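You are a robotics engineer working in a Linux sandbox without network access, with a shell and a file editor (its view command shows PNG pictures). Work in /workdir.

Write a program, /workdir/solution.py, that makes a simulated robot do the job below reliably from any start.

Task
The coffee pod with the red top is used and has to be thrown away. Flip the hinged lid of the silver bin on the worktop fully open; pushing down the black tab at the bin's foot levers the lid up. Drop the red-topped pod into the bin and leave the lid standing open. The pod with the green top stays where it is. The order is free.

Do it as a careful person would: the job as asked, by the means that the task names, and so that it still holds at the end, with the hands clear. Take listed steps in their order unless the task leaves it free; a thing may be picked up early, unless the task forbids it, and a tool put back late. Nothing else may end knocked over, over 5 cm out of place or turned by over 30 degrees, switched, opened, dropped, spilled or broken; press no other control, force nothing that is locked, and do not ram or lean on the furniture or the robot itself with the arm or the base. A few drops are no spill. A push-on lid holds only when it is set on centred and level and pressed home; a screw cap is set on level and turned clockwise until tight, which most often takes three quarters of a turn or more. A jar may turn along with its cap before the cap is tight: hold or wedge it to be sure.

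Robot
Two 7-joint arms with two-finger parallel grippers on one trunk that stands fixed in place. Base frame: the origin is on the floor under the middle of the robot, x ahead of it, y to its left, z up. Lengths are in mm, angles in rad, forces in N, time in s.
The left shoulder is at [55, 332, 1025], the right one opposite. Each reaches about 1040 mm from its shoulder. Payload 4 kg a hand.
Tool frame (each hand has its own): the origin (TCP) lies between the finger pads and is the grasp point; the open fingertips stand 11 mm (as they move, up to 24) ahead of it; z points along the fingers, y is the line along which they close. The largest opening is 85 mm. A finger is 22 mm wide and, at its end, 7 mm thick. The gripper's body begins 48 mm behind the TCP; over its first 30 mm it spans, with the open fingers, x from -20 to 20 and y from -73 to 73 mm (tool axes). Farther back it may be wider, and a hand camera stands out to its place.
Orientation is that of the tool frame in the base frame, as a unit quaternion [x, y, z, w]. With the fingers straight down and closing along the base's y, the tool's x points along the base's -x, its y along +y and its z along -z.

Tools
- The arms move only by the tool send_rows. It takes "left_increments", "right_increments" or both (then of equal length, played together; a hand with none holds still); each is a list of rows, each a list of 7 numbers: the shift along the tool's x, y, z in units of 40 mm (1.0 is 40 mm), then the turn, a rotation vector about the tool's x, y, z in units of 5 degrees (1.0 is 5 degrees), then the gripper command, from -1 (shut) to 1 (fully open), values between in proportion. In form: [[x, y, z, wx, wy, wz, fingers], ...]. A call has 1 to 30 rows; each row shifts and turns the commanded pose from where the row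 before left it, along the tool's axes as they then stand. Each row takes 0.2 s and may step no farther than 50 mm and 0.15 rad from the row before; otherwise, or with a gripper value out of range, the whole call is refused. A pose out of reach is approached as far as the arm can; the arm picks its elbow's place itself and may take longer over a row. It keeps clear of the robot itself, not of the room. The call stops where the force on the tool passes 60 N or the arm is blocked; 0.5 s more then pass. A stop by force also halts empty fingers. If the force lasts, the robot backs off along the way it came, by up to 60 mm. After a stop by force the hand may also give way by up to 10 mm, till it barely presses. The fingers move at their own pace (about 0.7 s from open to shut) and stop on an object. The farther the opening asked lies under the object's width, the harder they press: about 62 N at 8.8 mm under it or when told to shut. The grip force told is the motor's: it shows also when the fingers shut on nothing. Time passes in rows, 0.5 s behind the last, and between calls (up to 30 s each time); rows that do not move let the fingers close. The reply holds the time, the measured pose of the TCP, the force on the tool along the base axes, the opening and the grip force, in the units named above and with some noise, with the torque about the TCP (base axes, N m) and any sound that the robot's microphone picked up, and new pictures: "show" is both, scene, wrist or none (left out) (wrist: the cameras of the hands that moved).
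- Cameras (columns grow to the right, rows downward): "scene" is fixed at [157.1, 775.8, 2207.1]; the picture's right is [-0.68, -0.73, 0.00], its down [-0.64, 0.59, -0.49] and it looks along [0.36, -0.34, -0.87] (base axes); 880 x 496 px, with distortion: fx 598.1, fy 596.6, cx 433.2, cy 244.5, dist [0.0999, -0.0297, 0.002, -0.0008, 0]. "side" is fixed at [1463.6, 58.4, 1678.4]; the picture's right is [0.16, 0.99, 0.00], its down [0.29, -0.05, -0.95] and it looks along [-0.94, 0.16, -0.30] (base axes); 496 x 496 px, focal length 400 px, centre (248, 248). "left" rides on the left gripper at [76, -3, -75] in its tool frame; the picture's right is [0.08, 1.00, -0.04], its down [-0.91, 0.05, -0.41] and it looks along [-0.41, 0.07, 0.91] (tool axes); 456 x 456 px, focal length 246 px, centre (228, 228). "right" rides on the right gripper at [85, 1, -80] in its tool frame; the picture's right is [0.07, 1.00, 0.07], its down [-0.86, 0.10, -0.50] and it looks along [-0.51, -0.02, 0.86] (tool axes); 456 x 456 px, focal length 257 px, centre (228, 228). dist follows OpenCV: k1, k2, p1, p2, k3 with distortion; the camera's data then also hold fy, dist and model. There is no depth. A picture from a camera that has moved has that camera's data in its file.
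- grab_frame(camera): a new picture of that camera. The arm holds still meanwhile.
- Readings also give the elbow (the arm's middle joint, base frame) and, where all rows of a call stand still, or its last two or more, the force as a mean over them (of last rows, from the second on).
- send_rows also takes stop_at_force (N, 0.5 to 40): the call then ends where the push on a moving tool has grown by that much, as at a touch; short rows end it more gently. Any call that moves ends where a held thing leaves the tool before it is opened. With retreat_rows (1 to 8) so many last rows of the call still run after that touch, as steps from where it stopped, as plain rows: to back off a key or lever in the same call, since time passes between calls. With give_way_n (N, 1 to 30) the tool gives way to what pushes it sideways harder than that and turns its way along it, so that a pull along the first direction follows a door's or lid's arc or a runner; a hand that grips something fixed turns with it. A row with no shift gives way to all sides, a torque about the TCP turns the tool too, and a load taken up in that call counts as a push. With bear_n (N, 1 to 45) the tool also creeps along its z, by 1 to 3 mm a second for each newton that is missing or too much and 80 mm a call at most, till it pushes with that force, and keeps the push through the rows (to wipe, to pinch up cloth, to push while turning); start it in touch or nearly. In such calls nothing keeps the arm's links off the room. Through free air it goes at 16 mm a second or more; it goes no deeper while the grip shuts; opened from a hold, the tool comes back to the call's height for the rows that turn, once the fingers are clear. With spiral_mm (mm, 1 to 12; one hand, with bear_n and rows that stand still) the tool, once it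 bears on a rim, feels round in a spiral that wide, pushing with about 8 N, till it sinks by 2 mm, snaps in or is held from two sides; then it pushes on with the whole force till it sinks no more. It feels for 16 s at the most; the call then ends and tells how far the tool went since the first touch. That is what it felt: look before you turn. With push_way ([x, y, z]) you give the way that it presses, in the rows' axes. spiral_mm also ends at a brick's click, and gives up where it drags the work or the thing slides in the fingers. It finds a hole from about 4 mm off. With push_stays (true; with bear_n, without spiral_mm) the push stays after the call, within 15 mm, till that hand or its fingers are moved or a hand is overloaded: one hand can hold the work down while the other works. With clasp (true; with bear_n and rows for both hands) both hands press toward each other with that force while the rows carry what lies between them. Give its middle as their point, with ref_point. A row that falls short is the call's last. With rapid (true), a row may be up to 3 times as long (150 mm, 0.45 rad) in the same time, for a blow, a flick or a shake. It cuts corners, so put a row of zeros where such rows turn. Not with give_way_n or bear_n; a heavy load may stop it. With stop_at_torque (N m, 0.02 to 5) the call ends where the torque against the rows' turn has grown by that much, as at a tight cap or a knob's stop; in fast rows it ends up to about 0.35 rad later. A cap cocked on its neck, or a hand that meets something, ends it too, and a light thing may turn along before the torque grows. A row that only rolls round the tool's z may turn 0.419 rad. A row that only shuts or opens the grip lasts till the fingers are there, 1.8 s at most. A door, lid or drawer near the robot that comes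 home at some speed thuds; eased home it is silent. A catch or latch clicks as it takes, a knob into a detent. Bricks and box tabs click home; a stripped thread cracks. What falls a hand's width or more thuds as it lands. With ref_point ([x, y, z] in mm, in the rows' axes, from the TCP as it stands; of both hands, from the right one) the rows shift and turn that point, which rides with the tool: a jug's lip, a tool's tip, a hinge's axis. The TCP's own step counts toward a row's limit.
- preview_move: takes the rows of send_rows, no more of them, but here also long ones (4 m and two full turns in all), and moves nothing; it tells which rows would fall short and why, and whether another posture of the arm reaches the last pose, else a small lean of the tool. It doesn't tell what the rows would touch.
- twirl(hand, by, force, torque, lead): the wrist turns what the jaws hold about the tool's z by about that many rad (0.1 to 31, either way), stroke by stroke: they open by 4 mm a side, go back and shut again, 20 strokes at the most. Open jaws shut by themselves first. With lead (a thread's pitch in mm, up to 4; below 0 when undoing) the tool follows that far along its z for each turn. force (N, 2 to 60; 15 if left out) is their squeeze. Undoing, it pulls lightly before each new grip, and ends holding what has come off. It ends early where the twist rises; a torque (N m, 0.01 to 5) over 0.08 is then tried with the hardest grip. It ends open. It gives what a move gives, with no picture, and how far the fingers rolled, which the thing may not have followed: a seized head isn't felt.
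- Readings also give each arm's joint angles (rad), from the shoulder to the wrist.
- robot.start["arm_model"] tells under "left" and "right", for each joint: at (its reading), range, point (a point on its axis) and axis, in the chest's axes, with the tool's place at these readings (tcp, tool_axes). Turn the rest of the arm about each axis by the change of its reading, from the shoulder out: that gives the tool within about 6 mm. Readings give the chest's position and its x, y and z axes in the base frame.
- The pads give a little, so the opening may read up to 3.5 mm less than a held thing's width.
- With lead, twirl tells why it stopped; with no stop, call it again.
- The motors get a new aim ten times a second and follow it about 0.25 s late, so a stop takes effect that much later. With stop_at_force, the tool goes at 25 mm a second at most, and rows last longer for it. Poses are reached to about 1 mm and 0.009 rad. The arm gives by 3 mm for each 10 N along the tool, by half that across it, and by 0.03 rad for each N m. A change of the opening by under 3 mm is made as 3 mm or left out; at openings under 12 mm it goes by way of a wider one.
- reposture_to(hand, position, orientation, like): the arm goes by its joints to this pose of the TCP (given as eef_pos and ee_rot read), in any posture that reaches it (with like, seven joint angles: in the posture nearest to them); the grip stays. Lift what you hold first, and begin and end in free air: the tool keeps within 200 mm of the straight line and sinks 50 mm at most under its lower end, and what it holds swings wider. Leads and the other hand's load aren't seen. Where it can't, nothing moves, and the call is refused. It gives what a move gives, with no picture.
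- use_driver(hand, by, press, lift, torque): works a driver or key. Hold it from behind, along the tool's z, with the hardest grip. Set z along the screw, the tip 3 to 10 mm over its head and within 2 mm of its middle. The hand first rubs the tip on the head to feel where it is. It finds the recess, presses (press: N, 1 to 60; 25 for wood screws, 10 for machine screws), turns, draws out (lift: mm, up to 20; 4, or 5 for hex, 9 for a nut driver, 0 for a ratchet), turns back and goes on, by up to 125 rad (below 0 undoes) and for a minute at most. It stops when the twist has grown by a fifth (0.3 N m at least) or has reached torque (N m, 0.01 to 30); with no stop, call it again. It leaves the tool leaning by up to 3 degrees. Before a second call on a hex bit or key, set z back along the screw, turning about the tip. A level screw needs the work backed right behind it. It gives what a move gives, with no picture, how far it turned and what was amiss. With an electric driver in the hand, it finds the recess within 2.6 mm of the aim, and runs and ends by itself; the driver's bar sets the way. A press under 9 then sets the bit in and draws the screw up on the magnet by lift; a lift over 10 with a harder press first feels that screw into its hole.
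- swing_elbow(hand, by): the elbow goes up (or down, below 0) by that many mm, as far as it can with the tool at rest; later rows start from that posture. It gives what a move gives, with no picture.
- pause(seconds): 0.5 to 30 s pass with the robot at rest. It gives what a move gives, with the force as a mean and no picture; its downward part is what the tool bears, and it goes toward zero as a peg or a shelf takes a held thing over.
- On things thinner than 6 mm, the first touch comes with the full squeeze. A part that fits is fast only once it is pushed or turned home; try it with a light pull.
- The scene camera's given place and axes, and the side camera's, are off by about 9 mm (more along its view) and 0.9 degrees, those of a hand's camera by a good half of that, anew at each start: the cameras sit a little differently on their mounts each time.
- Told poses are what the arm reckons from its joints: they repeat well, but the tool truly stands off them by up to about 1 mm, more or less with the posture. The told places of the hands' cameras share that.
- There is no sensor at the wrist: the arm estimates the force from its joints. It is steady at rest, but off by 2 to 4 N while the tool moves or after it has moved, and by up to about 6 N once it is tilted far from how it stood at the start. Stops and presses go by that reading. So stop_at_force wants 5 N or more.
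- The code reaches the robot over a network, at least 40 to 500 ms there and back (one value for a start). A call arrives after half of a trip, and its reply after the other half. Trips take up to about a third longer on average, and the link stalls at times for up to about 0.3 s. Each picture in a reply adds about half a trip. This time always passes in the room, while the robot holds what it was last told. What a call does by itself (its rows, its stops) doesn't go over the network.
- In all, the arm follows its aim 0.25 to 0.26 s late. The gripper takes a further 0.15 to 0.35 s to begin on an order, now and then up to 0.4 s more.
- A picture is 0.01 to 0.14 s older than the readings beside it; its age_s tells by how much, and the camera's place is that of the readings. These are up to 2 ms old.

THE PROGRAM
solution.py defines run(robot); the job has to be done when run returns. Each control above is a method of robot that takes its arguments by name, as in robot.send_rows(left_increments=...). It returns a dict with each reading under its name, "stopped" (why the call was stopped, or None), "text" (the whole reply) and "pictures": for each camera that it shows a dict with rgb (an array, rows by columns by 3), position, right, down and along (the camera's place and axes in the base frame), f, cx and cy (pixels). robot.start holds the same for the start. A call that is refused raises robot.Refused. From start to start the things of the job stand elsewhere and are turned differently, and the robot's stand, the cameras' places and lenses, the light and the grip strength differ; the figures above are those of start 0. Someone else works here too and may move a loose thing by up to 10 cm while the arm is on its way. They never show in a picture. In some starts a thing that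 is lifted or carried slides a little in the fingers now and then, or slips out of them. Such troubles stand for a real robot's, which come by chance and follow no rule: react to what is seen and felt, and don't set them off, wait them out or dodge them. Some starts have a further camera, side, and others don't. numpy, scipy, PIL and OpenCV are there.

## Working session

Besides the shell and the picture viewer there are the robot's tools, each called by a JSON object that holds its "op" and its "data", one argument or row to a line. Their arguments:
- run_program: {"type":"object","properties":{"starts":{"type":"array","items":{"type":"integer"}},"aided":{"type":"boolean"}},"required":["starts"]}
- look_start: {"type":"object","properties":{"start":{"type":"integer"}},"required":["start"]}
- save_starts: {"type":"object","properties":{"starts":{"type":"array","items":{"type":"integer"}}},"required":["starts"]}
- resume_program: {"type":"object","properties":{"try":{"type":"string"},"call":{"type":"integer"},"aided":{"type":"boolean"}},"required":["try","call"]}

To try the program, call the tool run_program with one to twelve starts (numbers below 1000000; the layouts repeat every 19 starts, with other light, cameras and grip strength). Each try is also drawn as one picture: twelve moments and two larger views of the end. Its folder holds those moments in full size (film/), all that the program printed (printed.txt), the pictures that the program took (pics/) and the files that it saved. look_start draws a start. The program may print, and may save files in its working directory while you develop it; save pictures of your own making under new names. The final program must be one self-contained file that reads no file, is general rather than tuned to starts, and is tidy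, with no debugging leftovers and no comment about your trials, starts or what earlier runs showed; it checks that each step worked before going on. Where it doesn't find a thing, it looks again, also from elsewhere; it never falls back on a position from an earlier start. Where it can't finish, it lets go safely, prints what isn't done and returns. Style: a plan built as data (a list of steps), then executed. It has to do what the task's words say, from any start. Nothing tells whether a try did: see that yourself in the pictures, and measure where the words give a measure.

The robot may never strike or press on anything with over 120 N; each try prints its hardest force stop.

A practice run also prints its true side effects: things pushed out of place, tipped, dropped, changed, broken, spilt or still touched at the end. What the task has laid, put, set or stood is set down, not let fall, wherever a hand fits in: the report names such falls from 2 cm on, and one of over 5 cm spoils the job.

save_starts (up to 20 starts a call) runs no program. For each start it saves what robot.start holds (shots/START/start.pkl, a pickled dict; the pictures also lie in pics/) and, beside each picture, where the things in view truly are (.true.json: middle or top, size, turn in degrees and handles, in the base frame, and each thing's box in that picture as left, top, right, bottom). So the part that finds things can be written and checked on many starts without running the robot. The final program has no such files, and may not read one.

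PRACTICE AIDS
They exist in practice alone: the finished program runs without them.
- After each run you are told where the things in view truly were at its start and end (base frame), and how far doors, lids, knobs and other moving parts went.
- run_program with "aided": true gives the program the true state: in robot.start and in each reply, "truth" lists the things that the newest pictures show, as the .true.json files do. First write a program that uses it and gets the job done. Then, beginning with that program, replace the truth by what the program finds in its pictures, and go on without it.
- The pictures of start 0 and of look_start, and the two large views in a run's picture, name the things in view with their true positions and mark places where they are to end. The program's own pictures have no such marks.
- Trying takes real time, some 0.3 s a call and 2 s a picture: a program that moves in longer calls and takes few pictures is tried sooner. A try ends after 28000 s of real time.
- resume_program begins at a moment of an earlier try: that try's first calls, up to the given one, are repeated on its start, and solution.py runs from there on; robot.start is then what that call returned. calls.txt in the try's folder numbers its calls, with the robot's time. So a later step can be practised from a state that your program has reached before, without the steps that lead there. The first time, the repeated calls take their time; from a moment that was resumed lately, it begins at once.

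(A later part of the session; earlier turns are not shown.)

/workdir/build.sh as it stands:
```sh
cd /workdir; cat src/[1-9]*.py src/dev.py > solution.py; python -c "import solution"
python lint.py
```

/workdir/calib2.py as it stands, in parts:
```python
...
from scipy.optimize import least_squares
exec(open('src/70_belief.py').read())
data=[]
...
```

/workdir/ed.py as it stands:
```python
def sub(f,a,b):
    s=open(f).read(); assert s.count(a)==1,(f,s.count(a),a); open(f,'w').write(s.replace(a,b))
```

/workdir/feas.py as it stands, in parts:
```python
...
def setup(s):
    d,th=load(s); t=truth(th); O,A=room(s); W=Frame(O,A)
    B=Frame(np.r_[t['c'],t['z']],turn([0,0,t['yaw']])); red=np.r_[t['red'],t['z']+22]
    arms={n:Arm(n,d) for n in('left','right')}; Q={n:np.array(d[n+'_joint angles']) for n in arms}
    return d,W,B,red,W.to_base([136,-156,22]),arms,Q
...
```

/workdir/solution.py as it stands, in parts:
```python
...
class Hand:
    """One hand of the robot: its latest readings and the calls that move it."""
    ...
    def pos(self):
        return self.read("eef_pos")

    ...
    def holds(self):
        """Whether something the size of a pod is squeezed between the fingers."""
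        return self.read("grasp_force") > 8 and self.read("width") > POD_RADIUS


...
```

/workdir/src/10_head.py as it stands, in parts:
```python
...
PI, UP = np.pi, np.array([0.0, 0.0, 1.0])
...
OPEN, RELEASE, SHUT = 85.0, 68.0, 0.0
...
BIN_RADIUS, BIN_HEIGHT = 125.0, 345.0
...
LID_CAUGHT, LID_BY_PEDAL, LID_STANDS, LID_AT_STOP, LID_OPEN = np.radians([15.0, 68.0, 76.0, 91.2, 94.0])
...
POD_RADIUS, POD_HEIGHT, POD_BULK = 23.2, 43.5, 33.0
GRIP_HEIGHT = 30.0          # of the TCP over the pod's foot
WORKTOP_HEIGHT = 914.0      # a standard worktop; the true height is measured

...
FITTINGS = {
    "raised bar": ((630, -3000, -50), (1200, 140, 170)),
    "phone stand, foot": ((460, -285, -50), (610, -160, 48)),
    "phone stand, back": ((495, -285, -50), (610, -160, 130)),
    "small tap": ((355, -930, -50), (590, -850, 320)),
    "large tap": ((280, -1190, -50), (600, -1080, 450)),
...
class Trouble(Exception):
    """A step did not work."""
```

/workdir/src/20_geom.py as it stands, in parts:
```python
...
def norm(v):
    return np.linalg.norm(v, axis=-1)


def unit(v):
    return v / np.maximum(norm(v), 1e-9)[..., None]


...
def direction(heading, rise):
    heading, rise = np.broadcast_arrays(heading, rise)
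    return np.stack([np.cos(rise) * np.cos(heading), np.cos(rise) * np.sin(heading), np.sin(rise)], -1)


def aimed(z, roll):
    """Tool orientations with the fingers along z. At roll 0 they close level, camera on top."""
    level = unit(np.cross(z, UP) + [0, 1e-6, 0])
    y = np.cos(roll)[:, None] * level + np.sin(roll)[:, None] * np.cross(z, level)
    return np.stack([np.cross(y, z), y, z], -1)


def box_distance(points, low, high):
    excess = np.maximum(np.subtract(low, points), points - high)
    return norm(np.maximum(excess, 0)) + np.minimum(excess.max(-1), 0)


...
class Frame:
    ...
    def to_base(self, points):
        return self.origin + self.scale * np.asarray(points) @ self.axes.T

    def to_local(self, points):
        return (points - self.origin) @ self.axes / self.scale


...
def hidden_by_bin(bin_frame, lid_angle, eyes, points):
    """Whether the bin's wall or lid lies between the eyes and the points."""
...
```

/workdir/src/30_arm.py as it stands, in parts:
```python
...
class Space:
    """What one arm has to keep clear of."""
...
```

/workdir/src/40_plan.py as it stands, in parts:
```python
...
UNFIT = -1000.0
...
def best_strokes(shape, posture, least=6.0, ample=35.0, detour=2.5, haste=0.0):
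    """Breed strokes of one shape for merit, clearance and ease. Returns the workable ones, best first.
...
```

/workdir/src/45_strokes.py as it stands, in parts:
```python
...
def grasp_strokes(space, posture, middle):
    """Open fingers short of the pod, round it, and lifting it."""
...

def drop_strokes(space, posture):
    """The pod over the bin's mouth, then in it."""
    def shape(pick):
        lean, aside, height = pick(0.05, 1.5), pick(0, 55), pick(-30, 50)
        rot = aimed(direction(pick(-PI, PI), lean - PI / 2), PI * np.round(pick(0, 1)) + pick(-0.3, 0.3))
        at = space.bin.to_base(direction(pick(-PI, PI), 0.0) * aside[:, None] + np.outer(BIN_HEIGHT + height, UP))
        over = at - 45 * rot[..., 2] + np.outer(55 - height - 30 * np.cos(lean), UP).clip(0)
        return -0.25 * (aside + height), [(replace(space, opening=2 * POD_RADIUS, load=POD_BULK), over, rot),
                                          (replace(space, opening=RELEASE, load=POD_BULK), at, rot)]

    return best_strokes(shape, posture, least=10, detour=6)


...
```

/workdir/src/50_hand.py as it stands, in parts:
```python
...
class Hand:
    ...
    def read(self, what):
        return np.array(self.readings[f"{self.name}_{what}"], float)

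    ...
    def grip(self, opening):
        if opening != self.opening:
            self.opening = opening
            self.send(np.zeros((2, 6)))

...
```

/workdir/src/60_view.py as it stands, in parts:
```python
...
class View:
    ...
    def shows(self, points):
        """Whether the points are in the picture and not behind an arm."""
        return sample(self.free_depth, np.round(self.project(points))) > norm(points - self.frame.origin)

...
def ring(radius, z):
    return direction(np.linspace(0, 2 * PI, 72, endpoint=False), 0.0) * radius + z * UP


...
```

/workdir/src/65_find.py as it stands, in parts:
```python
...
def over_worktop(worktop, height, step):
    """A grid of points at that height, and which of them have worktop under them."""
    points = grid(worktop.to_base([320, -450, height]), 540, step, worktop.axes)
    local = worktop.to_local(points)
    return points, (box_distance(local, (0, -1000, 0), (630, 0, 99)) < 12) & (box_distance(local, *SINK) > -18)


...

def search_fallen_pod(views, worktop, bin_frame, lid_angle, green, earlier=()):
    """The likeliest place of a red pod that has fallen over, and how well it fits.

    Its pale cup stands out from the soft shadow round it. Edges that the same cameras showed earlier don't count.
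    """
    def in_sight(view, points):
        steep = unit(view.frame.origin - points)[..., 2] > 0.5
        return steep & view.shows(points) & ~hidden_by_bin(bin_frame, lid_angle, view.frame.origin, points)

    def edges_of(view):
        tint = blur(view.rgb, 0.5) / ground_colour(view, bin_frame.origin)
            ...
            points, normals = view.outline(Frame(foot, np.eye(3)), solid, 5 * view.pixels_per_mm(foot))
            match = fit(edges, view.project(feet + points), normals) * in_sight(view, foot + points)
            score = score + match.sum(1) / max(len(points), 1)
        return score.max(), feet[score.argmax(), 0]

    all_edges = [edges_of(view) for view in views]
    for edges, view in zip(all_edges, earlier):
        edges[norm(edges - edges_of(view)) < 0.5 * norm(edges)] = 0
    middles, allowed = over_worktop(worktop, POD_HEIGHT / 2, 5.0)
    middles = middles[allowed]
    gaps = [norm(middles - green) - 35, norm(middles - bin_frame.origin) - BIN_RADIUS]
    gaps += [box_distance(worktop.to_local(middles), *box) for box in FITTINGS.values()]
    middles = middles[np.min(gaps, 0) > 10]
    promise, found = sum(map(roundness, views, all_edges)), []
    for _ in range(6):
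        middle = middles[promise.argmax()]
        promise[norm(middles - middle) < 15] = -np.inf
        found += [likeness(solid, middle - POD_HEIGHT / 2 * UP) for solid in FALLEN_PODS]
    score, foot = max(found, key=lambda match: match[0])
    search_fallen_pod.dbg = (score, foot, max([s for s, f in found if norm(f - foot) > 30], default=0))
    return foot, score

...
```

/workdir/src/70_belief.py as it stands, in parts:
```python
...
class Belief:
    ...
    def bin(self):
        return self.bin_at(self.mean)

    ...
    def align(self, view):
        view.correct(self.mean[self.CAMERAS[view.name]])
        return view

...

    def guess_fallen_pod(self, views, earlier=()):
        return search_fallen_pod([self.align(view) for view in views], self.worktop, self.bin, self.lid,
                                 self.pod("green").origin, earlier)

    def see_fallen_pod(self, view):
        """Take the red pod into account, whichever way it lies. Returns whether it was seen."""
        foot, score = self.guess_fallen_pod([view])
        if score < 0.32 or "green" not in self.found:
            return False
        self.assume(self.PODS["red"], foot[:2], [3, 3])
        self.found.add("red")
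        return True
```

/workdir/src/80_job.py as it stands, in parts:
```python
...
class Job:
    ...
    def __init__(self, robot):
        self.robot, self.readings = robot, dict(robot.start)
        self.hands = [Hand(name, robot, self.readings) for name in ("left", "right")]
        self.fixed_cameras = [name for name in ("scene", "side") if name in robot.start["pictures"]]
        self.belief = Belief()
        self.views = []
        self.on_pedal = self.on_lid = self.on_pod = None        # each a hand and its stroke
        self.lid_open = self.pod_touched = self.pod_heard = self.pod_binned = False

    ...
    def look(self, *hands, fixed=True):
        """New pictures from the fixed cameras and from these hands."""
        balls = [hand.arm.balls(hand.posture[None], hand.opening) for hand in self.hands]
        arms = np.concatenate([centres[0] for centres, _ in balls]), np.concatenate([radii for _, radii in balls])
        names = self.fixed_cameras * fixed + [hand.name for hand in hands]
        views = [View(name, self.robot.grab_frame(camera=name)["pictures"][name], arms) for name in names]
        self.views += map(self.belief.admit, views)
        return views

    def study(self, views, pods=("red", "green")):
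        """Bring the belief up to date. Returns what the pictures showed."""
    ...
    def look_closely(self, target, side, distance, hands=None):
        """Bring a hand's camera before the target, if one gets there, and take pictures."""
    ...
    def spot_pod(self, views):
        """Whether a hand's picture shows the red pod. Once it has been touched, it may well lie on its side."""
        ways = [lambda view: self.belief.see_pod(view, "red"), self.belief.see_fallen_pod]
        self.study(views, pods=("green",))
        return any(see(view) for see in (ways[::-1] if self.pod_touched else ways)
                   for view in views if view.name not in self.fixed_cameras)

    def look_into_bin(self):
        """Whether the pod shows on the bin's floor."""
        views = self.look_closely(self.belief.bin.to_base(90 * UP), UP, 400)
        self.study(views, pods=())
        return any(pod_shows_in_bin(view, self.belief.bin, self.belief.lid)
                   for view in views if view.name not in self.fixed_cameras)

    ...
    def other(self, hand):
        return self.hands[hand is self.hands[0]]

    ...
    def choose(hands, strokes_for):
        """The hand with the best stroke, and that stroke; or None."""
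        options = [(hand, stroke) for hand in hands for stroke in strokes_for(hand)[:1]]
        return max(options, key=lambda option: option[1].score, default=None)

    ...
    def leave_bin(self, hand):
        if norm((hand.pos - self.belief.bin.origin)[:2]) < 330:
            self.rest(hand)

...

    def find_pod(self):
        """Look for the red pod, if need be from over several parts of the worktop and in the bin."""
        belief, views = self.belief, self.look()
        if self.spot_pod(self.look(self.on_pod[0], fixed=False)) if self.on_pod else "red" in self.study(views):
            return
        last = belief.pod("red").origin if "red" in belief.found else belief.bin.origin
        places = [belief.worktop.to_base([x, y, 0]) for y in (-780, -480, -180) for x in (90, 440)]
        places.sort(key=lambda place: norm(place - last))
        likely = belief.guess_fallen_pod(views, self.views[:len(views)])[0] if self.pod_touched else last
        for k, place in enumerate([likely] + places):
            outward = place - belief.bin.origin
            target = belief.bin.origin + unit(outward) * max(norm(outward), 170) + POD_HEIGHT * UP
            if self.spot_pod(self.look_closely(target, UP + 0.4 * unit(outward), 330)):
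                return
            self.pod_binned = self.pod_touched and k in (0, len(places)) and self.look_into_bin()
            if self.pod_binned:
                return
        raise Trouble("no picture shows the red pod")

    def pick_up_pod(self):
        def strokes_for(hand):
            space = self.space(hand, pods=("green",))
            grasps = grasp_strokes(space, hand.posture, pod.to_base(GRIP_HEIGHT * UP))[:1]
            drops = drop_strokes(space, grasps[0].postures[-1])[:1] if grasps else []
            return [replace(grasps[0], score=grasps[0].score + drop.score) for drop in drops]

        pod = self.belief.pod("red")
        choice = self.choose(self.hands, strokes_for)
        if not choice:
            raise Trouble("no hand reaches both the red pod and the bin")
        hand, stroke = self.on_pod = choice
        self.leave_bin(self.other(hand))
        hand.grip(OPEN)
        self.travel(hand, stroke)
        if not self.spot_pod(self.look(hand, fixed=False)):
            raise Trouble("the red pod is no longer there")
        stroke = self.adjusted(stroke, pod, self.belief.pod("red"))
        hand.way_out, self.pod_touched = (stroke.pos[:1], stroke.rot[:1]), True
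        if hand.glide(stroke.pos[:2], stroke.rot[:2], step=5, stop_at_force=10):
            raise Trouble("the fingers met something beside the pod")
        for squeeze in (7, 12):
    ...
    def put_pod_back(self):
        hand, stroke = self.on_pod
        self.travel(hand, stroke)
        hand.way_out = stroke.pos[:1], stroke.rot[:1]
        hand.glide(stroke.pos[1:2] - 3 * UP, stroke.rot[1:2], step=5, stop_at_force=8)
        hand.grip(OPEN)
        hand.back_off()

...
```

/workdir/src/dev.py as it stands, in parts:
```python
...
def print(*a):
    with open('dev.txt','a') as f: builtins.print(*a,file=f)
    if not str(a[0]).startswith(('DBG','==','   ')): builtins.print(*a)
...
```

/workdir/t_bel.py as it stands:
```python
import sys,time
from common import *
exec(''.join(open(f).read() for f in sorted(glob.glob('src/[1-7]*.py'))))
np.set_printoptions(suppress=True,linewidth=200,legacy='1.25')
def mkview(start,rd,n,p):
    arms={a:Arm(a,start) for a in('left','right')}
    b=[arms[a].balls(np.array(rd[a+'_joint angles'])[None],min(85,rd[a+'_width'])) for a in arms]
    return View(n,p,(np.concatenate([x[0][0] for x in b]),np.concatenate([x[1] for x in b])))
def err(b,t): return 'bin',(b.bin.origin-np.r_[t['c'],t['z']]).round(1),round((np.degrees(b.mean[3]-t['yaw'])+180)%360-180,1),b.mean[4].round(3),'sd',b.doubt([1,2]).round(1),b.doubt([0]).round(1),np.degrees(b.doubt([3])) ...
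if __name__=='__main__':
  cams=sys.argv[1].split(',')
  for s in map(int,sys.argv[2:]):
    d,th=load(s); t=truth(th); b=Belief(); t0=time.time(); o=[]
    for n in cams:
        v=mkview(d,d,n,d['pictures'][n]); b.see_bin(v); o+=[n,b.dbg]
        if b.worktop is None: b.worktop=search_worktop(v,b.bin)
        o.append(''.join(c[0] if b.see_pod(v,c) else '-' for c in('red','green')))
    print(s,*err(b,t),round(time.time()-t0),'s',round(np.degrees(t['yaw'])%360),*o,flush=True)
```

View /workdir/v/a.png

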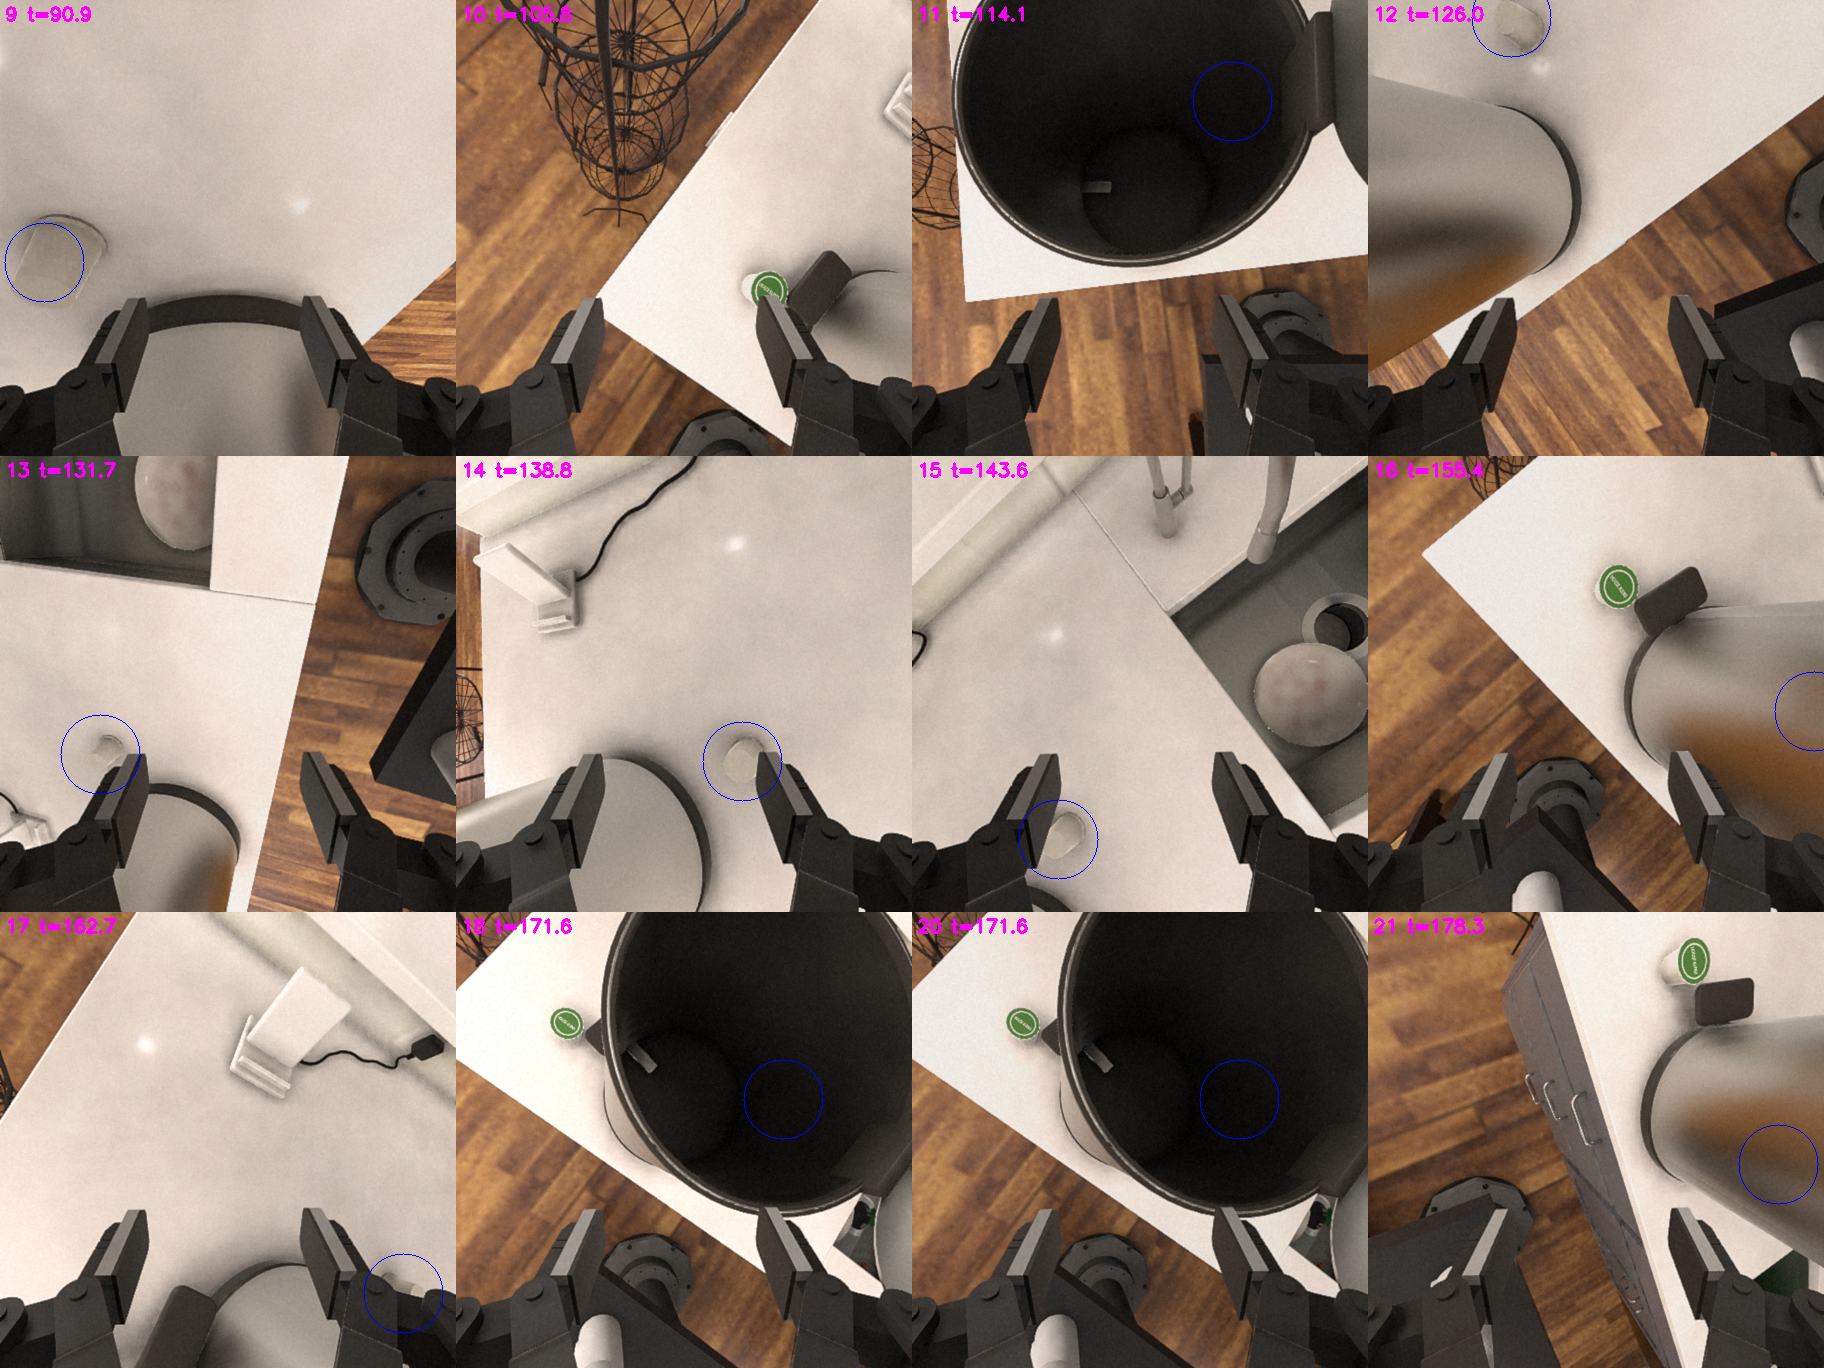

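```bash
cd /workdir && cat > feas2.py <<'E'
import sys,time
from t_bel import *
from feas import setup
import os
if os.environ.get('ALT'): exec(open(os.environ['ALT']).read())
def cases():
    rng=np.random.default_rng(5); out=[(7,np.array([993.,131])),(12,np.array([893.,131])),(18,np.array([767.,-87]))]
    for s in range(19):
        d,W,B,red,green,arms,Q=setup(s); n=0
        while n<8:
            c=B.origin+(red-B.origin)*rng.random(); p=np.r_[c[:2]+rng.normal(0,130,2),W.origin[2]+22]; l=W.to_local(p)
            if not(15<l[0]<608 and -810<l[1]<-15): continue
            if norm((p-B.origin)[:2])<147 or norm(p-green)<47 or box_distance(B.to_local(p),(120,-47,0),(176,47,45))<22: continue
            if min(box_distance(l,*b) for b in FITTINGS.values())<10: continue
            out.append((s,p[:2])); n+=1
    return out
if __name__=='__main__':
  C=cases(); sel=eval(sys.argv[1])
  for i in sel:
    s,p=C[i]; d,W,B,red,green,arms,Q=setup(s); out=[];t0=time.time()
    K=(np.array([320,185,0.]),np.array([356,229,0.])); P=np.r_[p,W.origin[2]+GRIP_HEIGHT]; ok=False
    for n in arms:
        o=arms['left' if n=='right' else 'right']
        op=Space(arms[n],W,K,B,(LID_OPEN,),(np.array([green,o.shoulder]),np.array([34,110])))
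        g=grasp_strokes(op,Q[n],P); dr=drop_strokes(op,g[0].postures[-1]) if g else []
        ok|=bool(dr)
        out.append(n[0]+' '+' '.join((str(round(a[0].score)) if a else '-') for a in (g,dr))+f' ({norm(P-arms[n].shoulder):.0f})')
    print(i,'OK ' if ok else 'BAD',s,p.round(),'top',W.to_local(P)[:2].round(),'bin',B.to_local(P)[:2].round(),round(norm(B.to_local(P)[:2])),*out,round(time.time()-t0,1),flush=True)
E
export OMP_NUM_THREADS=1; (python feas2.py "range(0,155,2)" > v/f0.txt & python feas2.py "range(1,155,2)" > v/f1.txt; wait); cat v/f0.txt v/f1.txt | sort -n > v/fA.txt; grep -c OK v/fA.txt; grep BAD v/fA.txt
```

```text
119
0 BAD 7 [993. 131.] top [ 492. -469.] bin [266. -42.] 269 l - - (953) r - - (1039) 1.8
1 BAD 12 [893. 131.] top [ 292. -574.] bin [-201.   43.] 206 l - - (854) r - - (949) 1.8
2 BAD 18 [767. -87.] top [ 380. -615.] bin [  1. 157.] 157 l - - (819) r - - (746) 1.7
3 BAD 0 [699. 534.] top [ 314. -427.] bin [ -42. -165.] 170 l - - (679) r - - (1073) 1.7
11 BAD 1 [985. 170.] top [ 398. -651.] bin [-334.   55.] 339 l - - (937) r - - (1050) 1.7
15 BAD 1 [1028.  250.] top [ 487. -633.] bin [-380.  -23.] 381 l - - (970) r - - (1127) 1.8
17 BAD 1 [993.  37.] top [ 301. -743.] bin [-338.  189.] 387 l - - (976) r - - (1001) 1.8
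18 BAD 1 [813. 169.] top [ 286. -521.] bin [-163.   51.] 171 l - - (770) r - - (902) 1.8
28 BAD 3 [891. 133.] top [ 291. -466.] bin [  86. -146.] 170 l - - (852) r - - (949) 1.8
31 BAD 3 [1055.   65.] top [ 339. -637.] bin [  54. -321.] 325 l - - (1027) r - - (1068) 1.8
32 BAD 3 [926. 108.] top [ 293. -509.] bin [  69. -186.] 198 l - - (892) r - - (968) 1.8
36 BAD 4 [879. -40.] top [ 307. -576.] bin [-148. -118.] 189 l - - (896) r - - (867) 1.8
41 BAD 4 [888.  18.] top [ 353. -538.] bin [ -96. -145.] 174 l - - (883) r - - (896) 1.8
45 BAD 5 [921. -87.] top [ 376. -559.] bin [  22. -170.] 172 l - - (954) r - - (893) 1.8
59 BAD 7 [ 879. -101.] top [ 258. -577.] bin [  40. -168.] 173 l - - (924) r - - (849) 1.8
62 BAD 7 [1076. -160.] top [ 374. -747.] bin [ 169. -328.] 369 l - - (1126) r - - (1029) 1.7
63 BAD 7 [938. 100.] top [ 430. -458.] bin [203. -36.] 206 l - - (906) r - - (976) 1.8
77 BAD 9 [ 751. -418.] top [ 454. -313.] bin [-114. -183.] 216 l - - (1018) r - - (707) 1.8
80 BAD 9 [ 683. -507.] top [ 392. -406.] bin [-131.  -73.] 150 l - - (1043) r - - (658) 1.8
83 BAD 10 [1024.  -13.] top [ 345. -735.] bin [295. 175.] 343 l - - (1022) r - - (1013) 1.8
84 BAD 10 [1074.   92.] top [ 455. -696.] bin [240. 278.] 367 l - - (1040) r - - (1096) 1.7
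85 BAD 10 [915.  -4.] top [ 275. -651.] bin [221.  93.] 240 l - - (916) r - - (914) 1.7
87 BAD 10 [823. 216.] top [ 365. -431.] bin [ -9. 152.] 152 l - - (771) r - - (937) 1.8
88 BAD 10 [947. 135.] top [ 395. -576.] bin [130. 202.] 240 l - - (907) r - - (1000) 1.7
89 BAD 10 [935. 114.] top [ 372. -582.] bin [139. 180.] 227 l - - (900) r - - (979) 1.8
95 BAD 11 [ 943. -501.] top [ 524. -517.] bin [139. -91.] 166 l - - (1210) r - - (899) 1.7
103 BAD 12 [973. 309.] top [ 480. -521.] bin [-202. -152.] 253 l - - (911) r - - (1111) 1.7
106 BAD 12 [768. 104.] top [ 191. -495.] bin [-98. 119.] 153 l - - (741) r - - (828) 1.7
110 BAD 13 [814. 387.] top [ 436. -434.] bin [-185.   41.] 189 l - - (756) r - - (1039) 1.8
123 BAD 15 [1091.   56.] top [ 433. -721.] bin [-298.  256.] 393 l - - (1065) r - - (1099) 1.9
125 BAD 15 [958.  51.] top [ 334. -632.] bin [-188.  181.] 261 l - - (939) r - - (974) 1.9
126 BAD 15 [801. -21.] top [ 171. -575.] bin [-18. 146.] 147 l - - (819) r - - (802) 1.9
128 BAD 15 [1107.  -43.] top [ 376. -803.] bin [-251.  346.] 427 l - - (1109) r - - (1084) 1.9
129 BAD 15 [1028.  -70.] top [ 300. -768.] bin [-171.  321.] 364 l - - (1046) r - - (1001) 1.9
143 BAD 17 [860. 339.] top [ 465. -346.] bin [-218.   -4.] 218 l - - (799) r - - (1041) 1.8
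147 BAD 18 [872.  77.] top [ 464. -439.] bin [-186.  103.] 213 l - - (848) r - - (906) 1.8
```

```bash
cd /workdir && cat > alt1.py <<'E'
def grasp_strokes(space, posture, middle, opening=64.0):
    def shape(pick):
        lean = pick(0.02, 1.4)
        rot = aimed(direction(pick(-PI, PI), lean - PI / 2), pick(-PI, PI))
        slope = np.abs(rot[:, 2, 1])
        at, free = middle - pick(0, 8)[:, None] * rot[..., 2], replace(space, opening=opening)
        back = unit(rot[..., 2] * -1 + pick(0, 2)[:, None] * unit(UP - rot[..., 1] * rot[:, 2:, 1]))
        merit = np.where(slope < 0.5, -12 * np.abs(lean - 0.4) - 40 * slope, 2 * UNFIT)
        return merit, [(free, at + 70 * back, rot), (replace(free, touching=True), at, rot),
                       (replace(free, opening=2 * POD_RADIUS), at + 60 * UP, rot)]
    return best_strokes(shape, posture, least=2)
E
export OMP_NUM_THREADS=1; B=$(grep BAD v/fA.txt | cut -d' ' -f1 | tr '\n' ','); (ALT=alt1.py python feas2.py "[$B][::2]" > v/f0.txt & ALT=alt1.py python feas2.py "[$B][1::2]" > v/f1.txt; wait); cat v/f0.txt v/f1.txt | sort -n
```

```text
0 OK  7 [993. 131.] top [ 492. -469.] bin [266. -42.] 269 l 2 41 (953) r - - (1039) 2.2
1 OK  12 [893. 131.] top [ 292. -574.] bin [-201.   43.] 206 l -20 46 (854) r 8 27 (949) 2.7
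2 OK  18 [767. -87.] top [ 380. -615.] bin [  1. 157.] 157 l - - (819) r 3 43 (746) 2.2
3 OK  0 [699. 534.] top [ 314. -427.] bin [ -42. -165.] 170 l 12 50 (679) r - - (1073) 2.2
11 OK  1 [985. 170.] top [ 398. -651.] bin [-334.   55.] 339 l -12 43 (937) r - - (1050) 2.3
15 OK  1 [1028.  250.] top [ 487. -633.] bin [-380.  -23.] 381 l 4 42 (970) r - - (1127) 2.3
17 OK  1 [993.  37.] top [ 301. -743.] bin [-338.  189.] 387 l -2 43 (976) r 15 38 (1001) 2.7
18 BAD 1 [813. 169.] top [ 286. -521.] bin [-163.   51.] 171 l - - (770) r - - (902) 1.8
28 BAD 3 [891. 133.] top [ 291. -466.] bin [  86. -146.] 170 l - - (852) r - - (949) 1.7
31 BAD 3 [1055.   65.] top [ 339. -637.] bin [  54. -321.] 325 l - - (1027) r - - (1068) 1.7
32 BAD 3 [926. 108.] top [ 293. -509.] bin [  69. -186.] 198 l - - (892) r - - (968) 1.7
36 OK  4 [879. -40.] top [ 307. -576.] bin [-148. -118.] 189 l - - (896) r 1 35 (867) 2.2
41 BAD 4 [888.  18.] top [ 353. -538.] bin [ -96. -145.] 174 l - - (883) r - - (896) 1.8
45 BAD 5 [921. -87.] top [ 376. -559.] bin [  22. -170.] 172 l - - (954) r - - (893) 1.8
59 OK  7 [ 879. -101.] top [ 258. -577.] bin [  40. -168.] 173 l - - (924) r -8 -5 (849) 2.6
62 OK  7 [1076. -160.] top [ 374. -747.] bin [ 169. -328.] 369 l - - (1126) r 0 -6 (1029) 2.7
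63 OK  7 [938. 100.] top [ 430. -458.] bin [203. -36.] 206 l -21 44 (906) r - - (976) 2.6
77 OK  9 [ 751. -418.] top [ 454. -313.] bin [-114. -183.] 216 l - - (1018) r -92 45 (707) 2.6
80 BAD 9 [ 683. -507.] top [ 392. -406.] bin [-131.  -73.] 150 l - - (1043) r - - (658) 1.9
83 OK  10 [1024.  -13.] top [ 345. -735.] bin [295. 175.] 343 l - - (1022) r 9 40 (1013) 2.6
84 BAD 10 [1074.   92.] top [ 455. -696.] bin [240. 278.] 367 l - - (1040) r - - (1096) 2.0
85 OK  10 [915.  -4.] top [ 275. -651.] bin [221.  93.] 240 l - - (916) r 8 43 (914) 2.4
87 OK  10 [823. 216.] top [ 365. -431.] bin [ -9. 152.] 152 l -18 35 (771) r - - (937) 2.5
88 OK  10 [947. 135.] top [ 395. -576.] bin [130. 202.] 240 l -2 32 (907) r - - (1000) 2.5
89 OK  10 [935. 114.] top [ 372. -582.] bin [139. 180.] 227 l -19 33 (900) r - - (979) 2.5
95 BAD 11 [ 943. -501.] top [ 524. -517.] bin [139. -91.] 166 l - - (1210) r - - (899) 2.0
103 OK  12 [973. 309.] top [ 480. -521.] bin [-202. -152.] 253 l -1 44 (911) r - - (1111) 2.7
106 OK  12 [768. 104.] top [ 191. -495.] bin [-98. 119.] 153 l -1 45 (741) r 3 30 (828) 3.2
110 OK  13 [814. 387.] top [ 436. -434.] bin [-185.   41.] 189 l -36 51 (756) r - - (1039) 2.6
123 BAD 15 [1091.   56.] top [ 433. -721.] bin [-298.  256.] 393 l - - (1065) r - - (1099) 2.0
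125 OK  15 [958.  51.] top [ 334. -632.] bin [-188.  181.] 261 l -5 43 (939) r 10 39 (974) 3.1
126 OK  15 [801. -21.] top [ 171. -575.] bin [-18. 146.] 147 l - - (819) r -16 42 (802) 2.5
128 BAD 15 [1107.  -43.] top [ 376. -803.] bin [-251.  346.] 427 l - - (1109) r - - (1084) 2.0
129 OK  15 [1028.  -70.] top [ 300. -768.] bin [-171.  321.] 364 l - - (1046) r 14 43 (1001) 2.3
143 OK  17 [860. 339.] top [ 465. -346.] bin [-218.   -4.] 218 l -21 48 (799) r - - (1041) 2.4
147 OK  18 [872.  77.] top [ 464. -439.] bin [-186.  103.] 213 l 6 41 (848) r - - (906) 2.3
```

```bash
cd /workdir && cat > e1.py <<'E'
from ed import sub
f='src/45_strokes.py'
s=open(f).read(); a=s.index('def grasp_strokes'); b=s.index('def drop_strokes')
s=s[:a]+'''def grasp_strokes(space, posture, middle, cramped):
    """Open fingers short of the pod, round it, and lifting it. In a cramped place they may come askew."""
    def shape(pick):
        lean, roll = pick(0.02, 1.4 if cramped else 1.1), cramped * pick(-0.5, 0.5)
        rot = aimed(direction(pick(-PI, PI), lean - PI / 2), PI * np.round(pick(0, 1)) + roll / np.sin(lean))
        at = middle - cramped * pick(0, 8)[:, None] * rot[..., 2]
        back = unit(cramped * pick(0, 2)[:, None] * unit(UP - rot[..., 1] * rot[:, 2:, 1]) - rot[..., 2])
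        return -12 * np.abs(lean - 0.4) - 40 * np.abs(roll), [
            (free, at + 80 * back, rot), (replace(free, touching=True), at, rot),
            (replace(free, opening=2 * POD_RADIUS), at + 60 * UP, rot)]

    free = replace(space, opening=RELEASE if cramped else OPEN)
    return best_strokes(shape, posture, least=2 if cramped else 6)


'''+s[b:]; open(f,'w').write(s)

f='src/65_find.py'
sub(f,'''def search_fallen_pod(views, worktop, bin_frame, lid_angle, green, earlier=()):
    """The likeliest place of a red pod that has fallen over, and how well it fits.
''','''def resting_places(worktop, bin_frame, green, step):
    """Wherever the middle of a pod may lie on the worktop."""
    middles, allowed = over_worktop(worktop, POD_HEIGHT / 2, step)
    middles = middles[allowed]
    gaps = [norm(middles - green) - 35, norm(middles - bin_frame.origin) - BIN_RADIUS]
    gaps += [box_distance(worktop.to_local(middles), *box) for box in FITTINGS.values()]
    return middles[np.min(gaps, 0) > 10]


def seen_from_above(view, bin_frame, lid_angle, points):
    steep = unit(view.frame.origin - points)[..., 2] > 0.5
    return steep & view.shows(points) & ~hidden_by_bin(bin_frame, lid_angle, view.frame.origin, points)


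def search_fallen_pod(views, middles, bin_frame, lid_angle, earlier=()):
    """The likeliest foot of a red pod that has fallen over, and how well it fits.
''')
sub(f,'''        steep = unit(view.frame.origin - points)[..., 2] > 0.5
        return steep & view.shows(points) & ~hidden_by_bin(bin_frame, lid_angle, view.frame.origin, points)

    def edges_of''','''        return seen_from_above(view, bin_frame, lid_angle, points)

    def edges_of''')
sub(f,'''    middles, allowed = over_worktop(worktop, POD_HEIGHT / 2, 5.0)
    middles = middles[allowed]
    gaps = [norm(middles - green) - 35, norm(middles - bin_frame.origin) - BIN_RADIUS]
    gaps += [box_distance(worktop.to_local(middles), *box) for box in FITTINGS.values()]
    middles = middles[np.min(gaps, 0) > 10]
''','')
f='src/70_belief.py'
sub(f,'''    def guess_fallen_pod(self, views, earlier=()):
        return search_fallen_pod([self.align(view) for view in views], self.worktop, self.bin, self.lid,
                                 self.pod("green").origin, earlier)
''','''    def resting_places(self, step):
        return resting_places(self.worktop, self.bin, self.pod("green").origin, step)

    def guess_fallen_pod(self, views, earlier=()):
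        return search_fallen_pod([*map(self.align, views)], self.resting_places(5.0), self.bin, self.lid, earlier)
''')
sub(f,'''        if score < 0.32 or "green" not in self.found:''','''        if score < 0.32 or norm(foot - view.frame.origin) > CLOSE_RANGE or "green" not in self.found:''')
sub('src/10_head.py','''WORKTOP_HEIGHT = 914.0 ''','''CLOSE_RANGE = 430.0         # up to which a hand's camera makes out a fallen pod
WORKTOP_HEIGHT = 914.0 ''')
f='src/80_job.py'
s=open(f).read(); a=s.index('    def find_pod'); b=s.index('        hand, stroke = self.on_pod = choice')
s=s[:a]+'''    def find_pod(self):
        views = self.look(self.on_pod[0]) if self.on_pod else self.look()
        if not (self.spot_pod(views) if self.on_pod else "red" in self.study(views)):
            self.hunt_for_pod(views)

    def hunt_for_pod(self, views):
        """Look closely wherever the red pod is likeliest to be after the pictures so far, and in the bin."""
        belief, fixed = self.belief, len(self.fixed_cameras)
        places = belief.resting_places(20.0)
        trail = [belief.bin.origin] + [belief.pod("red").origin] * ("red" in belief.found)
        hope = -norm(places[:, None] - trail).mean(1) / 250
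        lead, score = belief.guess_fallen_pod(views[:fixed], self.views[:fixed])
        hope[norm(places - lead).argmin()] += 30 * max(score - 0.05, 0)
        for k in range(12):
            for view in views[fixed:]:
                plain = seen_from_above(view, belief.bin, belief.lid, places[:, None] + ring(20, 0)[::9]).all(1)
                hope -= 3 * (plain & (norm(places - view.frame.origin) < CLOSE_RANGE))
                lead, score = belief.guess_fallen_pod([view])
                hope[norm(places - lead).argmin()] += 30 * np.clip(score - 0.12, 0, 0.2)
            place = places[hope.argmax()]
            hope[norm(places - place) < 60] -= 8
            views = self.look_closely(place + 20 * UP, UP + 0.4 * unit(place - belief.bin.origin), 270)
            if self.spot_pod(views):
                return
            self.pod_binned = self.pod_touched and k in (1, 11) and self.look_into_bin()
            if self.pod_binned:
                return
        raise Trouble("no picture shows the red pod")

    def pick_up_pod(self):
        def strokes_for(hand, cramped=False):
            space = self.space(hand, pods=("green",))
            grasps = grasp_strokes(space, hand.posture, pod.to_base(GRIP_HEIGHT * UP), cramped)[:1]
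            drops = drop_strokes(space, grasps[0].postures[-1])[:1] if grasps else []
            return [replace(grasps[0], score=grasps[0].score + drop.score) for drop in drops]

        pod = self.belief.pod("red")
        choice = self.choose(self.hands, strokes_for) or self.choose(self.hands, lambda hand: strokes_for(hand, True))
        if not choice:
            raise Trouble("no hand reaches both the red pod and the bin")
'''+s[b:]; open(f,'w').write(s)
sub(f,'''        self.leave_bin(self.other(hand))
        hand.grip(OPEN)''','''        self.leave_bin(self.other(hand))
        hand.grip(stroke.spaces[0].opening)''')
sub(f,'''stop_at_force=8)
        hand.grip(OPEN)''','''stop_at_force=8)
        hand.grip(stroke.spaces[0].opening)''')
E
python e1.py && sh build.sh; cat src/exp4.py; ls runs | tr '\n' ' '
```

```text
undefined set() unused set()
long [1165, 1180]

def run(robot):
    job=Job(robot); out=[]
    for f in (Job.find_bin,Job.inspect_bin,Job.find_basket,Job.share_out_work,Job.press_pedal,Job.push_lid,Job.let_go,Job.check_lid,Job.find_pod): f(job)
    b=job.belief; last={}
    _g=robot.grab_frame
    def tr():
        for t in last.get('truth') or []:
            if t['name']=='dark roast pod': return t
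    class R:
        def __getattr__(s,k): return getattr(robot,k)
        def grab_frame(s,camera):
            r=_g(camera=camera); t=r.get('truth'); t=t.get('things',t) if isinstance(t,dict) else t
            if any(x['name']=='dark roast pod' for x in t): last['truth']=t
            return r
    job.robot=R()
    def rec(kind): out.append((kind,len(LOG)-1,tr(),b.mean.copy())); pickle.dump(out,open('rec.pkl','wb')); pickle.dump((robot.start,LOG),open('log.pkl','wb'))
    job.study(job.look_closely(b.bin.to_base((BIN_HEIGHT+5)*UP),UP,130)); rec('empty')
    job.pick_up_pod()
    for i in range(4):
        h=job.on_pod[0]; W=b.worktop
        p=W.to_local(h.pos); p[0]+=np.clip(280-p[0],-100,100); p[1]=min(p[1],-660); p[2]=RNG.uniform(100,170)
        sp=replace(job.space(h,pods=('green',)),opening=OPEN)
        for k in range(200):
            R2=turn(RNG.normal(0,.5,3))@h.rot; q,e=h.arm.solve(h.posture[None],W.to_base(p)[None],R2[None],20)
            if e[0]<2 and sp.clearance(between(h.posture,q[0])).min()>10 and (R2@h.rot.T)[2,2]<.8: h.glide([W.to_base(p)],[R2]); break
        h.grip(OPEN); print('DBG heard',job.readings.get('heard')); robot.pause(seconds=8)
        last.clear(); job.study(job.look(h),pods=()); rec('far')
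        job.rest(h); job.study(job.look(h),pods=()); rec('far')
        if not tr(): print('lost'); return
        c=np.array(tr()['centre']); print('fell',tr())
        if abs(c[2]-b.mean[0]-20)>12: return
        for d in (350,220):
            job.study(job.look_closely(c+RNG.normal(0,d/6,3)*[1,1,0],UP+RNG.normal(0,.3,3),d),pods=()); rec('near')
        c=np.array(tr()['centre']); c[2]=b.mean[0]+29
        job.on_pod=job.choose(job.hands,lambda h:grasp_strokes(job.space(h,pods=('green',)),h.posture,c))
        if not job.on_pod: return
        h,s=job.on_pod; h.grip(OPEN); job.travel(h,s); job.study(job.look(h),pods=()); rec('close')
        h.glide(s.pos[:2],s.rot[:2],step=5,stop_at_force=10); h.grip(35.); h.glide(s.pos[2:],s.rot[2:]); print('grip',h.read('width'),h.read('grasp_force'))
        if not h.holds(): return
003_start17 004_start17 005_start17 006_start36 006_start55 006_start74 006_start93 007_start17 008_start17 009_start14 009_start18 009_start37 010_start11 010_start17 011_start11 012_start11 012_start17 013_start190 013_start191 013_start192 013_start193 013_start194 013_start195 013_start196 013_start197 013_start198 013_start199 013_start200 013_start207 014_start202 014_start203 014_start204 014_start206 014_start208 014_start217 015_start17 015_start194 015_start195 015_start209 015_start216 015_start220 015_start228 015_start235 015_start239 
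```

```bash
cd /workdir && python - <<'E'
from ed import sub
sub('src/80_job.py','''        self.views += map(self.belief.admit, views)
''','''        self.views += map(self.belief.admit, views)
        del self.views[4:-15]
''')
sub('src/80_job.py','''        self.views = []
''','''        self.views = []                                         # the first pictures and the latest
''')
E
cat > src/exp5.py <<'E'

# practice harness: imitates slips, a missing side camera and a moved pod; logs the truth
_run5=run
def run(robot):
    rng=np.random.default_rng(int(robot.start['pictures']['scene']['rgb'].sum()))
    left=[2]; TR={}
    noside=rng.random()<0.4; moved=rng.random()<0.5
    print('harness: noside',noside,'moved',moved)
    class R:
        start=dict(robot.start,pictures={k:v for k,v in robot.start['pictures'].items() if k!='side' or not noside})
        def __getattr__(s,k): return getattr(robot,k)
        def grab_frame(s,camera):
            r=robot.grab_frame(camera=camera); t=r.get('truth') or []; t=t.get('things',t) if isinstance(t,dict) else t
            for x in t:
                if x['name']=='dark roast pod' and norm(np.array(x['centre'])-TR.get('p',0))>3: TR['p']=np.array(x['centre']); print('TRUE pod',x['centre'])
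            return r
    sw=Hand.swing
    def swing(h,q):
        if h.holds() and left[0] and rng.random()<0.6:
            left[0]-=1; sw(h,h.posture+(q-h.posture)*rng.uniform(.1,.8)); o=h.opening; h.grip(60.); h.grip(o); print('harness: let fall from',h.pos.round())
        return sw(h,q)
    Hand.swing=swing
    global PLAN
    pk=[s.action for s in PLAN if s.action.__name__=='pick_up_pod'][0]; once=[moved]
    def pick_up_pod(job):
        if once[0]:
            once[0]=False; b=job.belief
            for _ in range(50):
                d=direction(rng.uniform(-PI,PI),0.)*rng.uniform(30,100)
                if norm(b.pod('red').origin+d-b.bin.origin)>220 and norm((b.pod('red').origin+d)[:2])<900: b.mean[6:8]+=d[:2]; print('harness: belief shifted',d.round()); break
        pk(job)
    PLAN=[replace(s,action=pick_up_pod) if s.action is pk else s for s in PLAN]
    _run5(R())
E
cat src/[1-9]*.py src/dev.py src/exp5.py > solution.py; python -c "import solution"
```

```text
(no output)
```

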